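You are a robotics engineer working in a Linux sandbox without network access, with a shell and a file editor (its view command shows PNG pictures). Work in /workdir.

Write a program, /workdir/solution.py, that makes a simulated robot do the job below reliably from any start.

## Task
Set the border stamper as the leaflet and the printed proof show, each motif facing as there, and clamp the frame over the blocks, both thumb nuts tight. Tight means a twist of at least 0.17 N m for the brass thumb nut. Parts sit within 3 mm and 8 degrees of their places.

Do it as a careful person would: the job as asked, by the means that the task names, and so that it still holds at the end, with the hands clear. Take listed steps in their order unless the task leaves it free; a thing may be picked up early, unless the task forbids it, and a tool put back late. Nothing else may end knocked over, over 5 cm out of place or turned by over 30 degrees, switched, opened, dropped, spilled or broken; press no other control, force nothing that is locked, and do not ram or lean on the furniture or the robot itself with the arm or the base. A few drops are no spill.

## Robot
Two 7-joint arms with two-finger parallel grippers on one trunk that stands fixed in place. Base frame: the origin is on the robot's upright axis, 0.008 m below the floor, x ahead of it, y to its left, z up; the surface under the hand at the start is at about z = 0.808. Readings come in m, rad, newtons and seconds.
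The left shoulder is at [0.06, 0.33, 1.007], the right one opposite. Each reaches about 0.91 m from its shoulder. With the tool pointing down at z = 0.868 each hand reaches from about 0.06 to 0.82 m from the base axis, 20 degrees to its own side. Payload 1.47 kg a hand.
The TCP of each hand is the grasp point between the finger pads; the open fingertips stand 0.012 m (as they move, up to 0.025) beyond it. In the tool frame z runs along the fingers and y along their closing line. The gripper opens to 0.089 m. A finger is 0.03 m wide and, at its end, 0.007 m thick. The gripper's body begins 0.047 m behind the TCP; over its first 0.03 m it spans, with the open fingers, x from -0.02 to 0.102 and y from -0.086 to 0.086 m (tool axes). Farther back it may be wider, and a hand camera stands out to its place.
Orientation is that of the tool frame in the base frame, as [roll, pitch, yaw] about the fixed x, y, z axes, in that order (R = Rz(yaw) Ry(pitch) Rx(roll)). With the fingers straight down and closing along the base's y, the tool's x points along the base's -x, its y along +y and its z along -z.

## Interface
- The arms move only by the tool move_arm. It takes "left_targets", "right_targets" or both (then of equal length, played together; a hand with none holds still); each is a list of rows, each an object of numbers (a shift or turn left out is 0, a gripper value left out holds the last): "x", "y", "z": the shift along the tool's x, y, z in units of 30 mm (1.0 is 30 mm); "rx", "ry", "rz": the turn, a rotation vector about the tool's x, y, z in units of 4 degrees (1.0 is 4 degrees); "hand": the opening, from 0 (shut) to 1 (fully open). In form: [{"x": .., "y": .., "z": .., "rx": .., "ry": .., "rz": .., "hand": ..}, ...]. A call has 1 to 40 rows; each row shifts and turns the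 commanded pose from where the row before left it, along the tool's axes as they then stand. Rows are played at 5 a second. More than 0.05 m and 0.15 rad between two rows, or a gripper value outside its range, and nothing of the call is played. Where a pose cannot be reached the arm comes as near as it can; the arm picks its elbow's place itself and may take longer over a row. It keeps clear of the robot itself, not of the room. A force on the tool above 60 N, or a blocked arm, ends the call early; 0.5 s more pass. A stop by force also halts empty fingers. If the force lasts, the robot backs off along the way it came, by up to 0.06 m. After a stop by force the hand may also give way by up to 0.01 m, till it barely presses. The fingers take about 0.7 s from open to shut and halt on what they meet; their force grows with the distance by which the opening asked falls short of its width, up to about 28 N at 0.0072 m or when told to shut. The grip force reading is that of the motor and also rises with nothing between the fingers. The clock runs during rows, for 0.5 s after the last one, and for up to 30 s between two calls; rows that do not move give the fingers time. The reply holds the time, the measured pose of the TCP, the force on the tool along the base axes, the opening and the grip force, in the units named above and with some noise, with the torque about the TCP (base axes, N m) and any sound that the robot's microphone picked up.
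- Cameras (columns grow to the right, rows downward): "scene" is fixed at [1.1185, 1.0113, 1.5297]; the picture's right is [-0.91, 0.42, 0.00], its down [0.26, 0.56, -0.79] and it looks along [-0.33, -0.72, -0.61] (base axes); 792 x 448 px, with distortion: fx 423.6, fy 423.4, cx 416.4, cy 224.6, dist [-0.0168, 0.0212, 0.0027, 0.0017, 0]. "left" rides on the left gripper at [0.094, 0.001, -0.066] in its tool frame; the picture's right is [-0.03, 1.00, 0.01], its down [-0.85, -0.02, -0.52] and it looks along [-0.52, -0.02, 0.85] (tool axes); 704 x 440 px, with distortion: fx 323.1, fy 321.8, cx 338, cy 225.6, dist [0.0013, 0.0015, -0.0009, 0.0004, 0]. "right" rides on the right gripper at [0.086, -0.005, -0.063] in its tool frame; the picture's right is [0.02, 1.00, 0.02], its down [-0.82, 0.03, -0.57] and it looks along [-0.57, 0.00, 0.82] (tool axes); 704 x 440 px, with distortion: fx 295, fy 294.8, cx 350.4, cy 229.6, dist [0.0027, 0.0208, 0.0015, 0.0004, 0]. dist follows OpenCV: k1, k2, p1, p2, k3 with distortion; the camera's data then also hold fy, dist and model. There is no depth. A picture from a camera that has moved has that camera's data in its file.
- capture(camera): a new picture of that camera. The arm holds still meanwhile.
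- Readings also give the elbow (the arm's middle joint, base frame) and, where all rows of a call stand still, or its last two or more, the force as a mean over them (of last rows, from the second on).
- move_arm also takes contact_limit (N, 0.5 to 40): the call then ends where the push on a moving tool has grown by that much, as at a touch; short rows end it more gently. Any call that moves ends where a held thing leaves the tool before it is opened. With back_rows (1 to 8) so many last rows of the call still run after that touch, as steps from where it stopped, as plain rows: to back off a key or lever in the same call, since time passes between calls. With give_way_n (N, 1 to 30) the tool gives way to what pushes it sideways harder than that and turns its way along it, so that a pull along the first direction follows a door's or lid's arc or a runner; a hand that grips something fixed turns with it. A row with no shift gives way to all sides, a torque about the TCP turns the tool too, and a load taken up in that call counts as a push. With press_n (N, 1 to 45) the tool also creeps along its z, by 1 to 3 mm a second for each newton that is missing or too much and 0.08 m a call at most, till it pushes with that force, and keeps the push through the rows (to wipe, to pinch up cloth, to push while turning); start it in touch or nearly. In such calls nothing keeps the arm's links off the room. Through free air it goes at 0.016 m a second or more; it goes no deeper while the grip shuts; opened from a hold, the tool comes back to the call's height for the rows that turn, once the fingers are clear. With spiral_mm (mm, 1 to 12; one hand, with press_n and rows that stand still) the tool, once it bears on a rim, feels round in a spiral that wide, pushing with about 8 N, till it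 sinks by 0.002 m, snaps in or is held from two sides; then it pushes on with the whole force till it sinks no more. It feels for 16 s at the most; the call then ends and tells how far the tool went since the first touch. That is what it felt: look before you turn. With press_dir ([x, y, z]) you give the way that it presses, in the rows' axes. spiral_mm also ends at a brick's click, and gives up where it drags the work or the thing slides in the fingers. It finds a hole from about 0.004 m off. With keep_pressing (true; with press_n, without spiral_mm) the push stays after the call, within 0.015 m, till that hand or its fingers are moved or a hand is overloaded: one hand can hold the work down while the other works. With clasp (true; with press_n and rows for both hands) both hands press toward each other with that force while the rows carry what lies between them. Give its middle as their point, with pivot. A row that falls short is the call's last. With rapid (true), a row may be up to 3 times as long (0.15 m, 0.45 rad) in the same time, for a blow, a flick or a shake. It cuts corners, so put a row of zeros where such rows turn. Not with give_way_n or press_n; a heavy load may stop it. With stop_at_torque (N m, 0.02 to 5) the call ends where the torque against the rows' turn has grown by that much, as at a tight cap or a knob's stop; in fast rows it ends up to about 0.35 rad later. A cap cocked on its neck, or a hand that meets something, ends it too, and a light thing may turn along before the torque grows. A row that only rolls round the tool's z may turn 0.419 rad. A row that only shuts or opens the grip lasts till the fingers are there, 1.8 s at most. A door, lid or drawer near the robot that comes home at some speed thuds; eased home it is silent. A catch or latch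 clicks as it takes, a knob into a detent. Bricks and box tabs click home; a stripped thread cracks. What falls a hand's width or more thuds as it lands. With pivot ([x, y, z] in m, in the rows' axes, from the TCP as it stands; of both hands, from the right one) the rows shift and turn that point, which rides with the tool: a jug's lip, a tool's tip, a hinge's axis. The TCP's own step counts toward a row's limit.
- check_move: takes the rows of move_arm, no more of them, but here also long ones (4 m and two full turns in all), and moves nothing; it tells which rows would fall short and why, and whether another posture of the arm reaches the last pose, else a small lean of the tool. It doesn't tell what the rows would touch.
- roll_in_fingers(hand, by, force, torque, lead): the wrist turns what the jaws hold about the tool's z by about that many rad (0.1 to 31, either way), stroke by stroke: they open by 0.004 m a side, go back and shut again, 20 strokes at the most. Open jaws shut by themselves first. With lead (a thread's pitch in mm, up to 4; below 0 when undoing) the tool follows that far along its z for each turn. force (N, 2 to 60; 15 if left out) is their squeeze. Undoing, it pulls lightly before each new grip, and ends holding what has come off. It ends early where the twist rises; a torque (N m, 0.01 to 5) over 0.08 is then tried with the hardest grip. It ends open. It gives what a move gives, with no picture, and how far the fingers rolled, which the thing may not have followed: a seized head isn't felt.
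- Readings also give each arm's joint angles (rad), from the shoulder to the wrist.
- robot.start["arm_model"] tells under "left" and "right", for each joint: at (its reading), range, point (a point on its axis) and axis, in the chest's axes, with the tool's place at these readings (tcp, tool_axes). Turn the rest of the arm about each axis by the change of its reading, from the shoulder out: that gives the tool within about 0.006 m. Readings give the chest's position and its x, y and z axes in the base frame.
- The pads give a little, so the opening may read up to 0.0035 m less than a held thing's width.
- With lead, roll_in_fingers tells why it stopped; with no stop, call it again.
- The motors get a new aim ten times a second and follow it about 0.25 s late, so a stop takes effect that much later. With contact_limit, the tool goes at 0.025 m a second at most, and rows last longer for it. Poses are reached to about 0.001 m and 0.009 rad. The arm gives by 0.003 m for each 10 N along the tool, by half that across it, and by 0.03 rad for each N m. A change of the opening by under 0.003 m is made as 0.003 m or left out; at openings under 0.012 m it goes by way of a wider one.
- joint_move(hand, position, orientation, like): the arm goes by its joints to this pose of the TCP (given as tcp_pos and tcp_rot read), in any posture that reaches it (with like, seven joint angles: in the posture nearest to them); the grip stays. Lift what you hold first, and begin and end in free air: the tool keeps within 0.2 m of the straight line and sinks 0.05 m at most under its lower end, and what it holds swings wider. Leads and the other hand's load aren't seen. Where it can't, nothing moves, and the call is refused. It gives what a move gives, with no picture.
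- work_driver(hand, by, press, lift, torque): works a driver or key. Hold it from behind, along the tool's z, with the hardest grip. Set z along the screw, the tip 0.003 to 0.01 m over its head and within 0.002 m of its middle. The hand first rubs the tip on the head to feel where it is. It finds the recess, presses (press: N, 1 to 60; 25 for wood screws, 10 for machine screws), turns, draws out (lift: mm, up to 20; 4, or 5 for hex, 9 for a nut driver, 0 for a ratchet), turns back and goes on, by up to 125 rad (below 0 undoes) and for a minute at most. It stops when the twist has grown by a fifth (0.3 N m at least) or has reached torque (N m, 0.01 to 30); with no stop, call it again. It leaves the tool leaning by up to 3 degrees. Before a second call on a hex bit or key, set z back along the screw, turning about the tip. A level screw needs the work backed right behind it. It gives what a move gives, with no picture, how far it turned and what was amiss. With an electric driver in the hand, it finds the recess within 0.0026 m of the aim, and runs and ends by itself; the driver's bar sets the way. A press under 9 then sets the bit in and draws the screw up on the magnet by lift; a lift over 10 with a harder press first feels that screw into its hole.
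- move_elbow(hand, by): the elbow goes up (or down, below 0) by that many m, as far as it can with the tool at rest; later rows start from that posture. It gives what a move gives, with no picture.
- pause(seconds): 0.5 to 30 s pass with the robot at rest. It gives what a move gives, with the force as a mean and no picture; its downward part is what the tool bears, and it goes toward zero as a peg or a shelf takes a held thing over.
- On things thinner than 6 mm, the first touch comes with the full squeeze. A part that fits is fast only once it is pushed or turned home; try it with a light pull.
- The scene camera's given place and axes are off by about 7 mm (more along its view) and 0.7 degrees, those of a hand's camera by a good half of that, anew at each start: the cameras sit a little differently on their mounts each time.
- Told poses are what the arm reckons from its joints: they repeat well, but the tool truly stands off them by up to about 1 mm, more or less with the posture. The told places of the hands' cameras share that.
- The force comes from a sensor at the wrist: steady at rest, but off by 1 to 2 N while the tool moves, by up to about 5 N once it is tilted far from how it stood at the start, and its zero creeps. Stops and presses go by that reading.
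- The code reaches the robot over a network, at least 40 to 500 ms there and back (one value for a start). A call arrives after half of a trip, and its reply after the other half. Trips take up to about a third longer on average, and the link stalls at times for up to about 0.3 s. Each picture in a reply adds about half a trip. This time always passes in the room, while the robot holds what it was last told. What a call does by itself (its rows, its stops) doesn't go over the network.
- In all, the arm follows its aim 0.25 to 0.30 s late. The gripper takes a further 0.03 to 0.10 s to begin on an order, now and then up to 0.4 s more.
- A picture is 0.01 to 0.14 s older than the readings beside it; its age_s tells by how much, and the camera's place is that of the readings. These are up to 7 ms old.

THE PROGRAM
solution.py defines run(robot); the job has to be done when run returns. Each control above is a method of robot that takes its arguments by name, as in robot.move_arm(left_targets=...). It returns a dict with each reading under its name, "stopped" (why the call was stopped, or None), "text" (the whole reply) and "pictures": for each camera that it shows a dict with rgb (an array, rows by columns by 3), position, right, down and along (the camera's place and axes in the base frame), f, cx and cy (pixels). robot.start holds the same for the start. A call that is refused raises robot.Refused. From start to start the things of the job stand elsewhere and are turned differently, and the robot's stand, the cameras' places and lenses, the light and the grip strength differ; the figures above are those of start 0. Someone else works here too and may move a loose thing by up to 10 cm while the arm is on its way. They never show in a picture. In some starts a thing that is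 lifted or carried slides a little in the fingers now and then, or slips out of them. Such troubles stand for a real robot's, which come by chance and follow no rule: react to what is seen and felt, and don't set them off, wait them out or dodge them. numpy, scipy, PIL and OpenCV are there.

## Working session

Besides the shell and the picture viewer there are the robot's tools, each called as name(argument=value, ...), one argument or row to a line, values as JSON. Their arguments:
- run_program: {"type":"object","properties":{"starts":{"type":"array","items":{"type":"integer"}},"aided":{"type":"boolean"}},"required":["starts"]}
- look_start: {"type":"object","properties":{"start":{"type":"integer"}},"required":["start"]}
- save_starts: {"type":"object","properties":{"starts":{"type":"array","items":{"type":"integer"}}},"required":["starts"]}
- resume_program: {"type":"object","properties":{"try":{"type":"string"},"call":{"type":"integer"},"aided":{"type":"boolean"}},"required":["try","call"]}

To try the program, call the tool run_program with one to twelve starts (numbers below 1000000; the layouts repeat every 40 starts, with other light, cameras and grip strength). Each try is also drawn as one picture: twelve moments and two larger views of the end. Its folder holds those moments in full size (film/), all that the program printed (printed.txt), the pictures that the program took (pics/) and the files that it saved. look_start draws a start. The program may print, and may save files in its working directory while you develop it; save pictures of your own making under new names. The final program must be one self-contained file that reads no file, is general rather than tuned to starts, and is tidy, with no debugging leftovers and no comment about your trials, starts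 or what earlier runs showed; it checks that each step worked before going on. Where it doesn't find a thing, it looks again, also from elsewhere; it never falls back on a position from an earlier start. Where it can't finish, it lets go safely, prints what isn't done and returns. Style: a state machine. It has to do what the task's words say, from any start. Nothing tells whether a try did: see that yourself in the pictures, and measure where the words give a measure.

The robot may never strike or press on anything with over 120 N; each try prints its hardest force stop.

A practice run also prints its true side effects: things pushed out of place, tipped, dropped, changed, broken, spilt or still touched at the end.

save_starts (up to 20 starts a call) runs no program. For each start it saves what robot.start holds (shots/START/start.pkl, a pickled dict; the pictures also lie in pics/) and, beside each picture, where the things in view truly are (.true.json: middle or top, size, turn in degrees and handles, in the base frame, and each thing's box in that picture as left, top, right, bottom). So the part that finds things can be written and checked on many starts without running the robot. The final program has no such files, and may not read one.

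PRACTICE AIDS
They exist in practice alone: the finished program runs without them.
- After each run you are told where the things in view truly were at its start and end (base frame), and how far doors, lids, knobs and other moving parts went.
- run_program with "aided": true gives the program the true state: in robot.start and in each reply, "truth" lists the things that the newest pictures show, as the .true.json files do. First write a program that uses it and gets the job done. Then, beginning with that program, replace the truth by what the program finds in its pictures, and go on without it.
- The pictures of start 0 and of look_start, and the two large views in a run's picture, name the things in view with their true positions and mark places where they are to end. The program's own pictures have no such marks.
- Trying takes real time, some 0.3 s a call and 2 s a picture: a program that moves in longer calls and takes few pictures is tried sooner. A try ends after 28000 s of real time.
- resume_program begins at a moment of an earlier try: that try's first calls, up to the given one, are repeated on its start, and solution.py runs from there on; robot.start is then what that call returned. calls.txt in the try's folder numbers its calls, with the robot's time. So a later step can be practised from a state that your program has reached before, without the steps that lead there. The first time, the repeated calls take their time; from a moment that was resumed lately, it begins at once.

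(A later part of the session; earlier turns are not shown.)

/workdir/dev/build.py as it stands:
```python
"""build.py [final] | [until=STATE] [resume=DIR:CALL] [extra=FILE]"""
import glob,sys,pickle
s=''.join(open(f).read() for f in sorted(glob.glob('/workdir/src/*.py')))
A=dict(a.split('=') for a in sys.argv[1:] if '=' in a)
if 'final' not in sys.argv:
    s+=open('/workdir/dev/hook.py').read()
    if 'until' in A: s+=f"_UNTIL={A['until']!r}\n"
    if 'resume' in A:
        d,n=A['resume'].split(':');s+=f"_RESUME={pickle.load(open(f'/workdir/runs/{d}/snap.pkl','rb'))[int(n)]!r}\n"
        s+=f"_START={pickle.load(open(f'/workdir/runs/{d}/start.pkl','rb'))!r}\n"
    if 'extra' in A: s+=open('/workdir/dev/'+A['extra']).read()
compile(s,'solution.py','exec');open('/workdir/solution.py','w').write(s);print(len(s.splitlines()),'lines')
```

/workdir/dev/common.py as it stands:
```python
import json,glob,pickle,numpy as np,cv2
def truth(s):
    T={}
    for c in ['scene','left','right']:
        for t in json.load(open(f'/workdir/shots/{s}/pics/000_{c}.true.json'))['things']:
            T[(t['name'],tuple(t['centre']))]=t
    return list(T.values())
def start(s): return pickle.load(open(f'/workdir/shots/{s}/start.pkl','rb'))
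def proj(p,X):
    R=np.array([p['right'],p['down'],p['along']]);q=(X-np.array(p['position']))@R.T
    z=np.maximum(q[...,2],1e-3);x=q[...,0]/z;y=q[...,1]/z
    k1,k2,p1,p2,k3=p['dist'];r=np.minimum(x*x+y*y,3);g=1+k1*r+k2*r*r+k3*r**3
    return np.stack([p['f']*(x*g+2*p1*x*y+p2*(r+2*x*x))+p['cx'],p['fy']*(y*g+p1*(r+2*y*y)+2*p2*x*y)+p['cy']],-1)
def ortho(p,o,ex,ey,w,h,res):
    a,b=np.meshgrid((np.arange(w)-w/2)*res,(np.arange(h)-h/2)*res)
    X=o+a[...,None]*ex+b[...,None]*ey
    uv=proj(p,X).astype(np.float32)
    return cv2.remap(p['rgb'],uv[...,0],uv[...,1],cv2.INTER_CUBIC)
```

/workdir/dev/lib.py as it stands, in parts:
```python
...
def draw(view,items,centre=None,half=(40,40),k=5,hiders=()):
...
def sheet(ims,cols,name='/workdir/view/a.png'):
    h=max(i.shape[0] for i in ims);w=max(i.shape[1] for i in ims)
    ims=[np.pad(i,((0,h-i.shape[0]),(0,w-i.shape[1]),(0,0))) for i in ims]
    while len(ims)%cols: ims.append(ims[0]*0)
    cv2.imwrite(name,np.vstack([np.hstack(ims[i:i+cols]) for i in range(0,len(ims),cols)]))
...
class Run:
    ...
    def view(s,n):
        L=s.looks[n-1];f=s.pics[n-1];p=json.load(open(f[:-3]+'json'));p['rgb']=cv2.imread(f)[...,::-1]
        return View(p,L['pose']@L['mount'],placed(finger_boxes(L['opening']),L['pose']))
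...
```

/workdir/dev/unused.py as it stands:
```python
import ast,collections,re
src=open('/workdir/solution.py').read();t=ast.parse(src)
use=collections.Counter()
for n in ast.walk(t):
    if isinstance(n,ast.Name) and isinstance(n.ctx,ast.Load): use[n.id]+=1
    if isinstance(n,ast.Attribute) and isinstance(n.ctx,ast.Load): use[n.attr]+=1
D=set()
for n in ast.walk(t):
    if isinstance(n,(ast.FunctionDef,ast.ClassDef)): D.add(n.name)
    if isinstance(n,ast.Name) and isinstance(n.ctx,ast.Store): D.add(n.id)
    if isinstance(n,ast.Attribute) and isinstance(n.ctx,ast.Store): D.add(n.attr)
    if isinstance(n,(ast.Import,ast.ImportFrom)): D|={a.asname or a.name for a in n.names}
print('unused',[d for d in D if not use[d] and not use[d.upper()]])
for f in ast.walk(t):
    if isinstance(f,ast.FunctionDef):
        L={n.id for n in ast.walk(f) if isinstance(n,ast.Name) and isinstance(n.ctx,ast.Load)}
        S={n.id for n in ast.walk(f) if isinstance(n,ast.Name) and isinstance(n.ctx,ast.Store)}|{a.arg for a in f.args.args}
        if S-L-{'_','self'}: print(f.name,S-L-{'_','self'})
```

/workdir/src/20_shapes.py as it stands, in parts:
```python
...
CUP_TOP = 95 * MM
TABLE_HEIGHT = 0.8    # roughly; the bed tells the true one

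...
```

```bash
cd /workdir; python dev/verdict.py 068; grep -aH -B3 "LIFT" runs/068*/log.txt | cut -c1-170; grep -aH "NOTE\|CRASH\|SHORT" runs/068*/log.txt | cut -c1-200; echo; grep -a -B4 "met something" runs/068_start35/log.txt | cut -c1-170; echo; grep -a -B24 "did not go" runs/068_start36/log.txt | cut -c1-150; echo; sed -n '/PUT_NUT/,$p' runs/068_start35/log.txt | grep -av "parts\|elbow" | cut -c1-130 | head -42
```

```text
068_start35 OK worst 1.4 bed moved 1 0.0 puts 3 failedfits 0 slips 0 short 0 [563 p108 1824s] end cpu 340
068_start36 OK worst 1.4 bed moved 0 0.0 puts 5 failedfits 3 slips 0 short 0 [545 p96 1675s] end cpu 314
runs/068_start35/log.txt-[61 p18 141s] FEEL_TABLE cpu 85
runs/068_start35/log.txt-[63 p18 179s]     feel False [-0.3  0.9 -0.3] -0.21 [-0.2 -0.4  0.2]
runs/068_start35/log.txt-[64 p18 182s]     feel True [-0.1  0.6  9.2] -0.21 [-0.1  0.4  0.6]
runs/068_start35/log.txt:[65 p18 184s]   LIFT -0.8 home 793.3 [(0.811, [0.794, 0.829])] [0.794, 0.802]
--
runs/068_start36/log.txt-[59 p18 124s] FEEL_TABLE cpu 77
runs/068_start36/log.txt-[61 p18 160s]     feel False [-0.6  0.1 -0. ] 0.10 [0.2 0.3 0.5]
runs/068_start36/log.txt-[62 p18 162s]     feel True [ 0.7  0.2 14.2] 0.10 [0.1 0.1 1.2]
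runs/068_start36/log.txt:[63 p18 164s]   LIFT 4.2 home 807.8 [(0.825, [0.808, 0.843])] [0.808, 0.816]

[141 p29 338s]   elbow right [0.192, -0.1859, 1.2322] None
[146 p31 344s]   parts leaf(426.7 17.9 6.2 y-50.7 t16.7)0.77 nut(252.4 -177.4 0.0 y85.8 t0.0)0.90 nut(432.1 -213.6 0.0 y-83.9 t0.0)0.86 diamond(368.2 34.7 0.0 y-172.0 t0.
[149 p32 352s]   confirm right leaf (427.6 17.3 5.2 y-51.0 t17.2) 0.75 err[-2.2 -0.3 -0.5] y-0.5 t17
[151 p32 357s]     feel True [ 0.4 -2.2 10.2] -0.01 [-0.3 -0.4  1.1]
[151 p32 357s] !! CLEAR_LANE: the fingers met something on their way to the leaf 
--
[235 p49 624s]   FIT True right flower tool off [0.1 0.2 1.3] lean 0 head -179
[237 p49 628s] SET_BLOCK cpu 157
[240 p50 631s]   confirm right leaf (451.2 41.5 0.0 y-41.0 t0.0) 0.78 err[-1.6 -0.6 -0.2] y0.5 t0
[245 p50 639s]     feel True [ 2.  -1.7 16.4] 0.38 [0.5 0.6 3. ]
[245 p50 639s] !! SET_BLOCK: the fingers met something on their way to the leaf 

[138 p30 328s]   FIT True right leaf tool off [-2.9  2.6 -2.1] lean 32 head 180
[141 p30 333s] CLEAR_LANE cpu 104
[150 p33 345s]   parts diamond(250.3 13.6 5.8 y0.5 t20.6)0.77 nut(539.7 -119.6 0.0 y119.9 t0.0)0.90 nut(512.8 6.2 0.0 y-110.5 t0.0)0.89 diamond(293.5 
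[153 p34 360s]   confirm right diamond (250.0 13.5 6.9 y0.7 t20.2) 0.81 err[-0.7  1.2  2.6] y1.1 t21
[156 p34 364s]     feel False [ 0.6 -0.3  0.2] -0.03 [ 0.6 -0.7 -0.2]
[157 p34 365s]   held diamond 20.1 18.2 (-18.3 -0.0 34.6 y-180.0 t135.3)
[161 p35 370s]   load (-18.3 -0.1 34.6 y179.9 t135.3) err[-0.5  0.8  2.8] y-0.6 t0
[161 p35 370s]   bed True (4.3 -0.0 1.9 y0.3 t0.0) 0.70 err[-0.5  1.3  2.2] y0.6 t0
[162 p35 375s]     feel False [0.2 0.  0.7] 0.12 [ 0.7 -0.6 -0.1]
[163 p35 378s]     feel True [ 0.2 -0.2  5.6] 0.20 [ 0.6 -0.7  0.6]
[164 p35 383s]   press  it sank and bears again, or is held from two side [1.1715, 0.858]
[164 p35 383s]   FIT False right diamond tool off [-0.  -0.7 -3.2] lean 46 head 180
[168 p36 387s]   load (-18.3 -0.0 34.5 y180.0 t135.3) err[-0.9  0.7  2.4] y0.3 t0
[168 p36 387s]   bed True (6.0 0.0 1.7 y0.2 t0.0) 0.68 err[0.4 1.1 2. ] y0.6 t0
[169 p36 391s]     feel False [ 0.3 -0.1  0.7] -0.17 [ 0.4 -0.7 -0.1]
[170 p36 394s]     feel True [ 0.1 -0.6  5.8] -0.17 [ 0.7 -0.7  0.4]
[171 p36 399s]   press  it sank and bears again, or is held from two side [1.1715, 0.8582]
[171 p36 399s]   FIT False right diamond tool off [-0.4  0.3 -3.8] lean 46 head 180
[175 p37 403s]   load (-18.5 0.0 34.4 y-180.0 t135.3) err[-0.8  0.6  3. ] y0.5 t1
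[175 p37 403s]   bed True (8.1 -0.0 1.9 y0.4 t0.0) 0.68 err[-0.1  0.5  2.2] y0.7 t0
[176 p37 408s]     feel False [ 0.4  0.  -0. ] -0.00 [ 0.5 -0.5 -0.6]
[177 p37 409s]     feel True [ 0.2 -0.3  9.8] -0.16 [ 0.5 -1.  -0.5]
[178 p37 417s]   press  it sank and bears again, or is held from two side [1.1713, 0.8579]
[178 p37 417s]   FIT False right diamond tool off [ 1.1 -2.9 -1.9] lean 45 head -180
[179 p37 419s] !! CLEAR_LANE: the diamond did not go into its place 

[433 p88 1128s] PUT_NUT cpu 264
[436 p89 1141s]   confirm left nut (252.3 -178.4 0.0 y85.8 t0.0) 0.85 err[ 0.4 -0.5 -0.4] y0.3 t0
[439 p89 1147s]     feel False [ 0.4 -0.  -0.4] -0.10 [ 0.  -0.4 -0.7]
[440 p89 1148s]   held nut 26.0 18.7 (-2.1 -0.0 32.7 y0.0 t172.1)
[444 p90 1154s]   load (-2.6 0.1 32.6 y0.0 t172.1) err[-0.6  0.  -0.5] y0.1 t1
[444 p90 1154s]   bed True (351.2 -31.4 6.0 y-2.2 t0.2) 0.74 err[ 0.9 -0.2 -0.1] y0.2 t0
[445 p90 1163s]     feel True [-0.3 -0.4  2.3] 0.12 [-0.1 -0.6 -0.5]
[446 p90 1164s]     feel False [0.  0.  2.3] 0.00 [-1.   0.1  2.2]
[446 p90 1164s]   FIT True left nut tool off [-0.3  0.4  0.6] lean 8 head 120
[448 p90 1167s] TIGHTEN_NUT cpu 269
[450 p90 1176s]     feel True [-1.  -0.7 10.6] -0.35 [ 0.  -0.3  0.4]
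[453 p90 1180s]     feel False [-0.2  0.2 -0.6] 0.16 [ 0.1 -0.3 -0.5]
[454 p90 1182s]   held nut 26.0 18.9 (-0.3 -0.0 33.9 y-0.0 t179.8)
[455 p90 1186s]   press  [0.8624, 1.1714]
[456 p90 1230s]   roll None 10.001 z 0.8611 
[457 p90 1273s]   roll None 10.001 z 0.8607 
[458 p90 1274s]     feel False [ 0.   0.  -0.8] 0.00 [ 0.4 -0.8 -0.5]
[459 p90 1328s]   roll None 10.001 z 0.8568 
[460 p90 1357s]   roll the twist at the wrist rose to the torque asked for 3.979 z 0.856 689]|chest position: [0.0, 0.0001, 1.0068
[461 p90 1370s]   roll the twist at the wrist rose to the torque asked for 0.157 z 0.856 689]|chest position: [0.0, 0.0001, 1.0068
[472 p93 1384s]   bed True (347.2 -32.2 6.0 y-1.7 t0.0) 0.78 err[ 0.9 -0.6 -0.2] y-0.2 t0
[481 p96 1408s]   bed True (347.3 -32.5 6.6 y-1.5 t0.2) 0.71 err[ 0.7 -0.5  0.5] y-0.0 t0
[481 p96 1408s]   sits True nut (0.4 0.1 0.4 y0.7 t3.1) 0.82 err[ 0.6 -0.3 -0.5] y9.7 t0
[481 p96 1408s] PUT_NUT cpu 293
[484 p97 1422s]   confirm left nut (431.4 -215.0 0.0 y121.1 t0.0) 0.87 err[ 0.2  0.1 -0.4] y7.6 t0
[489 p97 1430s]     feel False [-0.3 -0.3 -0.2] 0.10 [-0.1 -1.2 -0.2]
[490 p97 1431s]   held nut 25.6 18.5 (-0.2 -0.0 33.2 y-60.0 t179.9)
[494 p98 1439s]   load (-0.8 0.2 33.2 y-60.0 t179.9) err[-0.3 -0.5 -0.6] y8.0 t1
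[494 p98 1439s]   bed True (347.2 -33.5 5.7 y-1.6 t0.2) 0.72 err[ 0.   0.3 -0.4] y-0.1 t0
[495 p98 1448s]     feel True [-0.4  0.   1.9] -0.08 [-1.1 -1.2  0.5]
[496 p98 1450s]     feel False [0.1 0.  1.9] 0.00 [-0.3 -2.1  1.8]
[496 p98 1450s]   FIT True left nut tool off [-0.2 -0.3  1.1] lean 1 head -180
[498 p98 1452s] TIGHTEN_NUT cpu 298
[502 p98 1470s]     feel True [ 0.4 -0.3 10.1] 0.07 [-0.2  0.2  0.1]
[504 p98 1473s]     feel False [-0.5 -0.2 -0.8] 0.07 [-0.1  0.  -0.2]
[505 p98 1475s]   held nut 25.2 18.4 (0.1 -0.0 33.8 y0.0 t179.8)
[506 p98 1479s]   press  [1.1696, 0.8636]
[507 p98 1518s]   roll None 10.001 z 0.8624 
[508 p98 1566s]   roll None 10.001 z 0.8604 
[509 p98 1607s]   roll None 10.001 z 0.8587 
[510 p98 1634s]   roll the twist at the wrist rose to the torque asked for 4.224 z 0.8583 293]|chest position: [0.0, 0.0001, 1.006
[511 p98 1646s]   roll the twist at the wrist rose to the torque asked for 0.157 z 0.8583 293]|chest position: [0.0, 0.0001, 1.006
```

```bash
cd /workdir/dev; cat > t.py <<'E'
from lib import *
R=Run('068_start35')
sheet([draw(R.view(n),[],None,(352,220),1) for n in (32,33,50,51)],2)
E
timeout 100 python t.py; cd ..; dev/lg 068_start35 245 290 140 | grep -av "elbow"
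```

```text
[245 p50] feel True [ 2. -1.7 16.4] 0.38 [0.5 0.6 3. ]
[245 p50] !! SET_BLOCK: the fingers met something on their way to the leaf 
[245 p50] RECOVER cpu 157
[257 p53] bed True (355.3 -34.4 6.0 y-2.6 t0.0) 0.74 err[-1. 0.6 -0.2] y-0.2 t0
[266 p56] parts diamond(367.9 32.8 0.0 y8.0 t0.0)0.84 leaf(449.9 25.5 0.0 y-27.9 t0.0)0.79 diamond(418.7 -133.8 8.0 y-120.7 t0.0)0.77 flower
[266 p56] STOW_FRAME cpu 178
[266 p56] COUNT_PARTS cpu 178
[275 p59] parts diamond(367.9 32.6 0.0 y8.0 t0.0)0.84 leaf(449.9 25.5 0.0 y-27.7 t0.0)0.78 diamond(418.7 -133.8 8.0 y-120.7 t0.0)0.77 flower
[284 p62] parts diamond(367.9 32.8 0.0 y8.3 t0.0)0.85 heart(281.2 46.8 0.0 y-55.1 t0.0)0.78 leaf(449.9 25.5 0.0 y-27.7 t0.0)0.78 diamond(418
```

View /workdir/view/a.png

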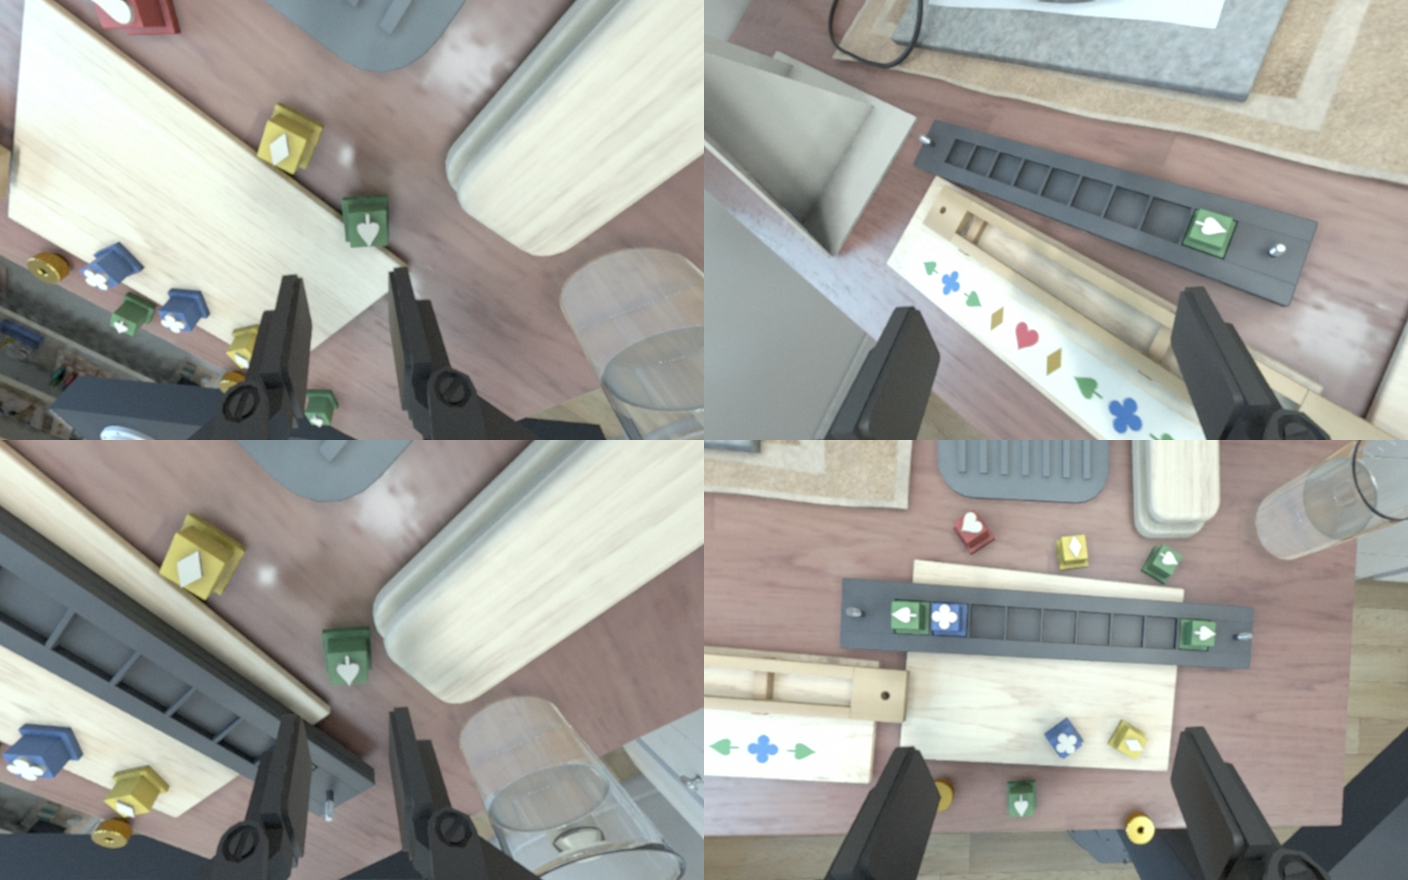

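```bash
cd /workdir; sed -i 's/# roughly; the bed tells the true one/# roughly; pictures and a touch tell the true one/' src/20_shapes.py; python dev/build.py final; python dev/unused.py; awk 'length>120' solution.py; cp -r src src_bak10; cp solution.py dev/final_v3.py
```

```text
2302 lines
unused ['__init__', '_']
```

run_program(
  starts=[1012,1013,1016,1017,1035,1036],
)

```text
start 1012: the program ran to its end; ended at 1659 s after 545 calls; force stops 0; side effects: none; picture: runs/069_start1012/film.png
truly, at the start (base frame, m): stamper bed middle [0.757, 0.248, 0.815], turned -130.0 degrees; green leaf block middle [0.312, -0.016, 0.81], turned 49.0 degrees; blue flower block middle [0.36, 0.073, 0.81], turned 4.0 degrees; green leaf block middle [0.501, 0.085, 0.817], turned 14.0 degrees; yellow diamond block middle [0.478, -0.138, 0.81], turned 171.0 degrees; red heart block middle [0.506, 0.016, 0.817], turned -109.0 degrees; yellow diamond block middle [0.509, -0.049, 0.817], turned 22.0 degrees; green leaf block middle [0.475, 0.209, 0.81], turned 57.0 degrees; blue flower block middle [0.441, 0.152, 0.81], turned -38.0 degrees; green leaf block middle [0.506, 0.144, 0.817], turned -60.0 degrees; clamp frame middle [0.701, 0.327, 0.818], turned -125.0 degrees; brass thumb nut middle [0.418, -0.115, 0.805], turned -143.0 degrees; brass thumb nut middle [0.658, 0.065, 0.809], turned -88.0 degrees; block board middle [0.506, 0.041, 0.802], turned -132.0 degrees; proof board middle [0.678, 0.324, 0.806], turned -128.0 degrees; filling cup middle [0.542, -0.274, 0.845], turned 45.0 degrees
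truly, at the end (base frame, m): stamper bed middle [0.76, 0.245, 0.815], turned -131.0 degrees; green leaf block middle [0.799, 0.29, 0.82], turned -131.0 degrees; blue flower block middle [0.701, 0.177, 0.82], turned 50.0 degrees; green leaf block middle [0.721, 0.199, 0.82], turned 49.0 degrees; yellow diamond block middle [0.78, 0.267, 0.82], turned -131.0 degrees; red heart block middle [0.76, 0.245, 0.82], turned -131.0 degrees; yellow diamond block middle [0.74, 0.222, 0.82], turned -131.0 degrees; green leaf block middle [0.838, 0.335, 0.82], turned 49.0 degrees; blue flower block middle [0.818, 0.313, 0.82], turned -41.0 degrees; green leaf block middle [0.681, 0.154, 0.82], turned -131.0 degrees; clamp frame middle [0.76, 0.245, 0.818], turned 49.0 degrees; brass thumb nut middle [0.863, 0.364, 0.829], turned -73.0 degrees; brass thumb nut middle [0.656, 0.125, 0.829], turned 106.0 degrees; creased tea-dyed calico middle [0.5, -0.65, 0.849], its own corners [[0.502, -0.467, 0.849], [0.332, -0.67, 0.849], [0.491, -0.814, 0.849], [0.66, -0.614, 0.849]], 100% lying open
truly, parts that move: trigger turns from 0 (shut) to 17 (open) degrees: -0 at the start, -0 to -0 on the way, -0 at the end; filler flap turns from 0 (shut) to 125 (open) degrees: 0 at the start, 0 to 0 on the way, 0 at the end; spray button slides from 0 (shut) to 5 (open) mm: -0 at the start, -0 to -0 on the way, -0 at the end
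PUT_FRAME: stopped in row 40 (left hand): the held thing left the tool; the commanded pose is now the measured one
The stamper is set and clamped.

start 1013: the program ran to its end; ended at 1617 s after 478 calls; force stops 0; side effects: none; picture: runs/069_start1013/film.png
truly, at the start (base frame, m): stamper bed middle [0.801, 0.097, 0.82], turned -131.0 degrees; green leaf block middle [0.597, -0.161, 0.814], turned -83.0 degrees; blue flower block middle [0.324, -0.162, 0.814], turned 86.0 degrees; green leaf block middle [0.623, -0.053, 0.822], turned -137.0 degrees; yellow diamond block middle [0.433, -0.002, 0.814], turned 150.0 degrees; red heart block middle [0.368, -0.053, 0.814], turned -77.0 degrees; yellow diamond block middle [0.43, -0.16, 0.82], turned -103.0 degrees; green leaf block middle [0.566, 0.031, 0.819], turned -161.0 degrees; blue flower block middle [0.574, -0.02, 0.822], turned 15.0 degrees; green leaf block middle [0.526, -0.04, 0.822], turned -17.0 degrees; clamp frame middle [0.684, 0.184, 0.822], turned -131.0 degrees; brass thumb nut middle [0.494, 0.062, 0.81], turned -69.0 degrees; brass thumb nut middle [0.449, -0.271, 0.81], turned 72.0 degrees; block board middle [0.515, -0.08, 0.807], turned -131.0 degrees; proof board middle [0.691, 0.198, 0.81], turned -140.0 degrees; filling cup middle [0.552, -0.417, 0.85], turned 89.0 degrees
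truly, at the end (base frame, m): stamper bed middle [0.808, 0.093, 0.82], turned -132.0 degrees; green leaf block middle [0.768, 0.049, 0.824], turned 48.0 degrees; blue flower block middle [0.748, 0.027, 0.824], turned 48.0 degrees; green leaf block middle [0.728, 0.005, 0.824], turned -132.0 degrees; yellow diamond block middle [0.788, 0.071, 0.824], turned -132.0 degrees; red heart block middle [0.808, 0.094, 0.824], turned -132.0 degrees; yellow diamond block middle [0.828, 0.116, 0.824], turned 48.0 degrees; green leaf block middle [0.848, 0.139, 0.824], turned -132.0 degrees; blue flower block middle [0.868, 0.16, 0.824], turned -42.0 degrees; green leaf block middle [0.888, 0.182, 0.824], turned 48.0 degrees; clamp frame middle [0.808, 0.093, 0.822], turned -132.0 degrees; brass thumb nut middle [0.702, -0.024, 0.834], turned 23.0 degrees; brass thumb nut middle [0.913, 0.211, 0.834], turned 132.0 degrees; trigger middle [0.626, -0.478, 0.952], turned to -0.0 degrees (shut 0.0, open 17.0)
truly, parts that move: trigger turns from 0 (shut) to 17 (open) degrees: -0 at the start, -0 to -0 on the way, -0 at the end; filler flap turns from 0 (shut) to 125 (open) degrees: 0 at the start, 0 to 0 on the way, 0 at the end; spray button slides from 0 (shut) to 5 (open) mm: -0 at the start, -0 to -0 on the way, -0 at the end; steam dial turns from 0 (shut) to 120 (open) degrees: 0 at the start, 0 to 0 on the way, 0 at the end
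The stamper is set and clamped.

start 1016: the program ran to its end; ended at 1509 s after 501 calls; force stops 0; side effects: none; picture: runs/069_start1016/film.png
truly, at the start (base frame, m): stamper bed middle [0.438, 0.206, 0.815], turned -90.0 degrees; green leaf block middle [0.437, -0.016, 0.814], turned -118.0 degrees; blue flower block middle [0.257, -0.259, 0.809], turned -91.0 degrees; green leaf block middle [0.333, -0.068, 0.818], turned 128.0 degrees; yellow diamond block middle [0.365, -0.173, 0.818], turned 136.0 degrees; red heart block middle [0.407, -0.343, 0.809], turned 164.0 degrees; yellow diamond block middle [0.265, -0.16, 0.809], turned 36.0 degrees; green leaf block middle [0.495, -0.26, 0.809], turned 53.0 degrees; blue flower block middle [0.493, -0.125, 0.809], turned 13.0 degrees; green leaf block middle [0.432, -0.156, 0.818], turned 98.0 degrees; clamp frame middle [0.374, 0.161, 0.818], turned 66.0 degrees; brass thumb nut middle [0.305, -0.314, 0.805], turned 30.0 degrees; brass thumb nut middle [0.287, -0.06, 0.814], turned -107.0 degrees; proof board middle [0.335, 0.176, 0.806], turned -90.0 degrees; block board middle [0.373, -0.143, 0.802], turned -88.0 degrees; spray button middle [0.647, 0.265, 0.941], slid to -0.0 (shut 0.0, open 0.005)
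truly, at the end (base frame, m): stamper bed middle [0.435, 0.208, 0.815], turned -89.0 degrees; green leaf block middle [0.436, 0.088, 0.819], turned -89.0 degrees; blue flower block middle [0.434, 0.297, 0.819], turned 1.0 degrees; green leaf block middle [0.434, 0.267, 0.819], turned -89.0 degrees; yellow diamond block middle [0.434, 0.238, 0.819], turned -89.0 degrees; red heart block middle [0.435, 0.208, 0.819], turned -89.0 degrees; yellow diamond block middle [0.436, 0.177, 0.819], turned -89.0 degrees; green leaf block middle [0.434, 0.327, 0.819], turned 91.0 degrees; blue flower block middle [0.436, 0.118, 0.819], turned 1.0 degrees; green leaf block middle [0.436, 0.148, 0.819], turned 91.0 degrees; clamp frame middle [0.435, 0.208, 0.818], turned -89.0 degrees; brass thumb nut middle [0.437, 0.05, 0.829], turned 56.0 degrees; brass thumb nut middle [0.433, 0.366, 0.829], turned 21.0 degrees; leaflet middle [0.352, 0.604, 0.93], turned -87.0 degrees
truly, parts that move: spray button slides from 0 (shut) to 5 (open) mm: -0 at the start, -0 to -0 on the way, -0 at the end; steam dial turns from 0 (shut) to 120 (open) degrees: 0 at the start, 0 to 0 on the way, 0 at the end; trigger turns from 0 (shut) to 17 (open) degrees: -0 at the start, -0 to -0 on the way, -0 at the end; filler flap turns from 0 (shut) to 125 (open) degrees: 0 at the start, 0 to 0 on the way, 0 at the end; grey power button slides from 0 (shut) to 2 (open) mm: -0 at the start, -0 to -0 on the way, -0 at the end
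The stamper is set and clamped.

start 1017: the program ran to its end; ended at 1671 s after 577 calls; force stops 0; side effects: none; picture: runs/069_start1017/film.png
truly, at the start (base frame, m): stamper bed middle [0.793, 0.101, 0.808], turned -140.0 degrees; green leaf block middle [0.453, -0.132, 0.81], turned -166.0 degrees; blue flower block middle [0.307, -0.108, 0.802], turned 40.0 degrees; green leaf block middle [0.559, -0.099, 0.81], turned 159.0 degrees; yellow diamond block middle [0.618, -0.122, 0.802], turned 139.0 degrees; red heart block middle [0.405, -0.233, 0.802], turned -141.0 degrees; yellow diamond block middle [0.448, -0.197, 0.81], turned -58.0 degrees; green leaf block middle [0.392, -0.122, 0.81], turned 0.0 degrees; blue flower block middle [0.484, -0.022, 0.81], turned -89.0 degrees; green leaf block middle [0.482, 0.083, 0.802], turned 3.0 degrees; clamp frame middle [0.711, 0.205, 0.807], turned -171.0 degrees; brass thumb nut middle [0.359, -0.189, 0.798], turned 91.0 degrees; brass thumb nut middle [0.329, -0.049, 0.798], turned -147.0 degrees; filling cup middle [0.465, -0.398, 0.838], turned -17.0 degrees; block board middle [0.48, -0.084, 0.795], turned -138.0 degrees; trigger middle [0.564, -0.478, 0.94], turned to -0.0 degrees (shut 0.0, open 17.0)
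truly, at the end (base frame, m): stamper bed middle [0.795, 0.098, 0.808], turned -141.0 degrees; green leaf block middle [0.702, 0.023, 0.812], turned -141.0 degrees; blue flower block middle [0.866, 0.155, 0.812], turned -141.0 degrees; green leaf block middle [0.842, 0.136, 0.812], turned -141.0 degrees; yellow diamond block middle [0.819, 0.117, 0.812], turned 39.0 degrees; red heart block middle [0.796, 0.098, 0.812], turned -141.0 degrees; yellow diamond block middle [0.773, 0.079, 0.812], turned -141.0 degrees; green leaf block middle [0.889, 0.174, 0.812], turned 39.0 degrees; blue flower block middle [0.726, 0.042, 0.812], turned 39.0 degrees; green leaf block middle [0.749, 0.061, 0.812], turned 40.0 degrees; clamp frame middle [0.796, 0.098, 0.811], turned 39.0 degrees; brass thumb nut middle [0.918, 0.198, 0.822], turned -169.0 degrees; brass thumb nut middle [0.673, -0.001, 0.822], turned 141.0 degrees; trigger middle [0.564, -0.478, 0.94], turned to -0.0 degrees (shut 0.0, open 17.0); filling cup middle [0.465, -0.398, 0.838], turned -17.0 degrees; water sprayer middle [0.571, -0.497, 0.888], turned -68.0 degrees
truly, parts that move: trigger turns from 0 (shut) to 17 (open) degrees: -0 at the start, -0 to -0 on the way, -0 at the end; filler flap turns from 0 (shut) to 125 (open) degrees: 0 at the start, 0 to 0 on the way, 0 at the end; spray button slides from 0 (shut) to 5 (open) mm: -0 at the start, -0 to -0 on the way, -0 at the end
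CLEAR_LANE: the fingers did not get hold of the nut
PUT_NUT: stopped in row 7 (left hand): the held thing left the tool; the commanded pose is now the measured one
The stamper is set and clamped.

start 1035: the program ran to its end; ended at 1610 s after 514 calls; force stops 0; side effects: none; picture: runs/069_start1035/film.png
truly, at the start (base frame, m): stamper bed middle [0.852, 0.152, 0.811], turned -131.0 degrees; green leaf block middle [0.501, 0.026, 0.805], turned 141.0 degrees; blue flower block middle [0.492, -0.25, 0.805], turned -49.0 degrees; green leaf block middle [0.591, -0.187, 0.81], turned 179.0 degrees; yellow diamond block middle [0.486, -0.112, 0.813], turned 54.0 degrees; red heart block middle [0.706, -0.094, 0.805], turned 174.0 degrees; yellow diamond block middle [0.639, -0.15, 0.805], turned -122.0 degrees; green leaf block middle [0.701, -0.023, 0.813], turned -132.0 degrees; blue flower block middle [0.518, -0.038, 0.813], turned 175.0 degrees; green leaf block middle [0.383, -0.12, 0.805], turned -172.0 degrees; clamp frame middle [0.764, 0.167, 0.811], turned 164.0 degrees; brass thumb nut middle [0.408, -0.037, 0.801], turned -77.0 degrees; brass thumb nut middle [0.552, 0.076, 0.801], turned -75.0 degrees; filling cup middle [0.528, -0.336, 0.841], turned 37.0 degrees; block board middle [0.574, -0.065, 0.798], turned -135.0 degrees; trigger middle [0.645, -0.427, 0.943], turned to -0.0 degrees (shut 0.0, open 17.0)
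truly, at the end (base frame, m): stamper bed middle [0.849, 0.151, 0.811], turned -131.0 degrees; green leaf block middle [0.889, 0.197, 0.815], turned -130.0 degrees; blue flower block middle [0.908, 0.22, 0.815], turned -131.0 degrees; green leaf block middle [0.81, 0.105, 0.815], turned 49.0 degrees; yellow diamond block middle [0.868, 0.174, 0.815], turned -130.0 degrees; red heart block middle [0.849, 0.151, 0.815], turned -131.0 degrees; yellow diamond block middle [0.83, 0.128, 0.815], turned -131.0 degrees; green leaf block middle [0.771, 0.06, 0.815], turned -131.0 degrees; blue flower block middle [0.79, 0.083, 0.815], turned 140.0 degrees; green leaf block middle [0.928, 0.241, 0.815], turned 49.0 degrees; clamp frame middle [0.848, 0.151, 0.814], turned -131.0 degrees; brass thumb nut middle [0.746, 0.031, 0.825], turned -10.0 degrees; brass thumb nut middle [0.952, 0.271, 0.825], turned -57.0 degrees
truly, parts that move: trigger turns from 0 (shut) to 17 (open) degrees: -0 at the start, -0 to -0 on the way, -0 at the end; filler flap turns from 0 (shut) to 125 (open) degrees: 0 at the start, 0 to 0 on the way, 0 at the end; spray button slides from 0 (shut) to 5 (open) mm: -0 at the start, -0 to -0 on the way, -0 at the end; steam dial turns from 0 (shut) to 120 (open) degrees: 0 at the start, 0 to 0 on the way, 0 at the end
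CLEAR_LANE: the fingers did not get hold of the flower
The stamper is set and clamped.

start 1036: the program ran to its end; ended at 1641 s after 564 calls; force stops 0; side effects: none; picture: runs/069_start1036/film.png
truly, at the start (base frame, m): stamper bed middle [0.816, 0.143, 0.825], turned -134.0 degrees; green leaf block middle [0.428, -0.104, 0.827], turned -19.0 degrees; blue flower block middle [0.487, -0.166, 0.827], turned -117.0 degrees; green leaf block middle [0.545, -0.212, 0.824], turned 123.0 degrees; yellow diamond block middle [0.659, -0.042, 0.823], turned 47.0 degrees; red heart block middle [0.476, -0.097, 0.827], turned 116.0 degrees; yellow diamond block middle [0.602, -0.055, 0.827], turned 50.0 degrees; green leaf block middle [0.51, 0.052, 0.82], turned 109.0 degrees; blue flower block middle [0.473, 0.018, 0.82], turned -118.0 degrees; green leaf block middle [0.45, -0.023, 0.82], turned 55.0 degrees; clamp frame middle [0.735, 0.18, 0.825], turned -38.0 degrees; brass thumb nut middle [0.468, -0.23, 0.815], turned 169.0 degrees; brass thumb nut middle [0.361, -0.163, 0.815], turned -123.0 degrees; filling cup middle [0.483, -0.359, 0.855], turned 57.0 degrees; trigger middle [0.608, -0.426, 0.957], turned to -0.0 degrees (shut 0.0, open 17.0); block board middle [0.542, -0.091, 0.812], turned -140.0 degrees
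truly, at the end (base frame, m): stamper bed middle [0.814, 0.141, 0.825], turned -134.0 degrees; green leaf block middle [0.856, 0.185, 0.83], turned -134.0 degrees; blue flower block middle [0.752, 0.077, 0.83], turned -44.0 degrees; green leaf block middle [0.73, 0.056, 0.83], turned -134.0 degrees; yellow diamond block middle [0.793, 0.12, 0.83], turned 46.0 degrees; red heart block middle [0.814, 0.141, 0.83], turned -134.0 degrees; yellow diamond block middle [0.835, 0.163, 0.83], turned -134.0 degrees; green leaf block middle [0.898, 0.227, 0.83], turned 46.0 degrees; blue flower block middle [0.877, 0.206, 0.83], turned 46.0 degrees; green leaf block middle [0.772, 0.098, 0.83], turned 46.0 degrees; clamp frame middle [0.814, 0.14, 0.828], turned 46.0 degrees; brass thumb nut middle [0.704, 0.028, 0.839], turned 59.0 degrees; brass thumb nut middle [0.924, 0.254, 0.839], turned -43.0 degrees; trigger middle [0.608, -0.426, 0.957], turned to -0.0 degrees (shut 0.0, open 17.0); filling cup middle [0.483, -0.359, 0.855], turned 57.0 degrees
truly, parts that move: trigger turns from 0 (shut) to 17 (open) degrees: -0 at the start, -0 to -0 on the way, -0 at the end; spray button slides from 0 (shut) to 5 (open) mm: -0 at the start, -0 to -0 on the way, -0 at the end; filler flap turns from 0 (shut) to 125 (open) degrees: 0 at the start, 0 to 0 on the way, 0 at the end
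CLEAR_LANE: stopped in row 7 (left hand): the held thing left the tool; the commanded pose is now the measured one
CLEAR_LANE: stopped in row 4 (right hand): the held thing left the tool; the commanded pose is now the measured one
The stamper is set and clamped.
```

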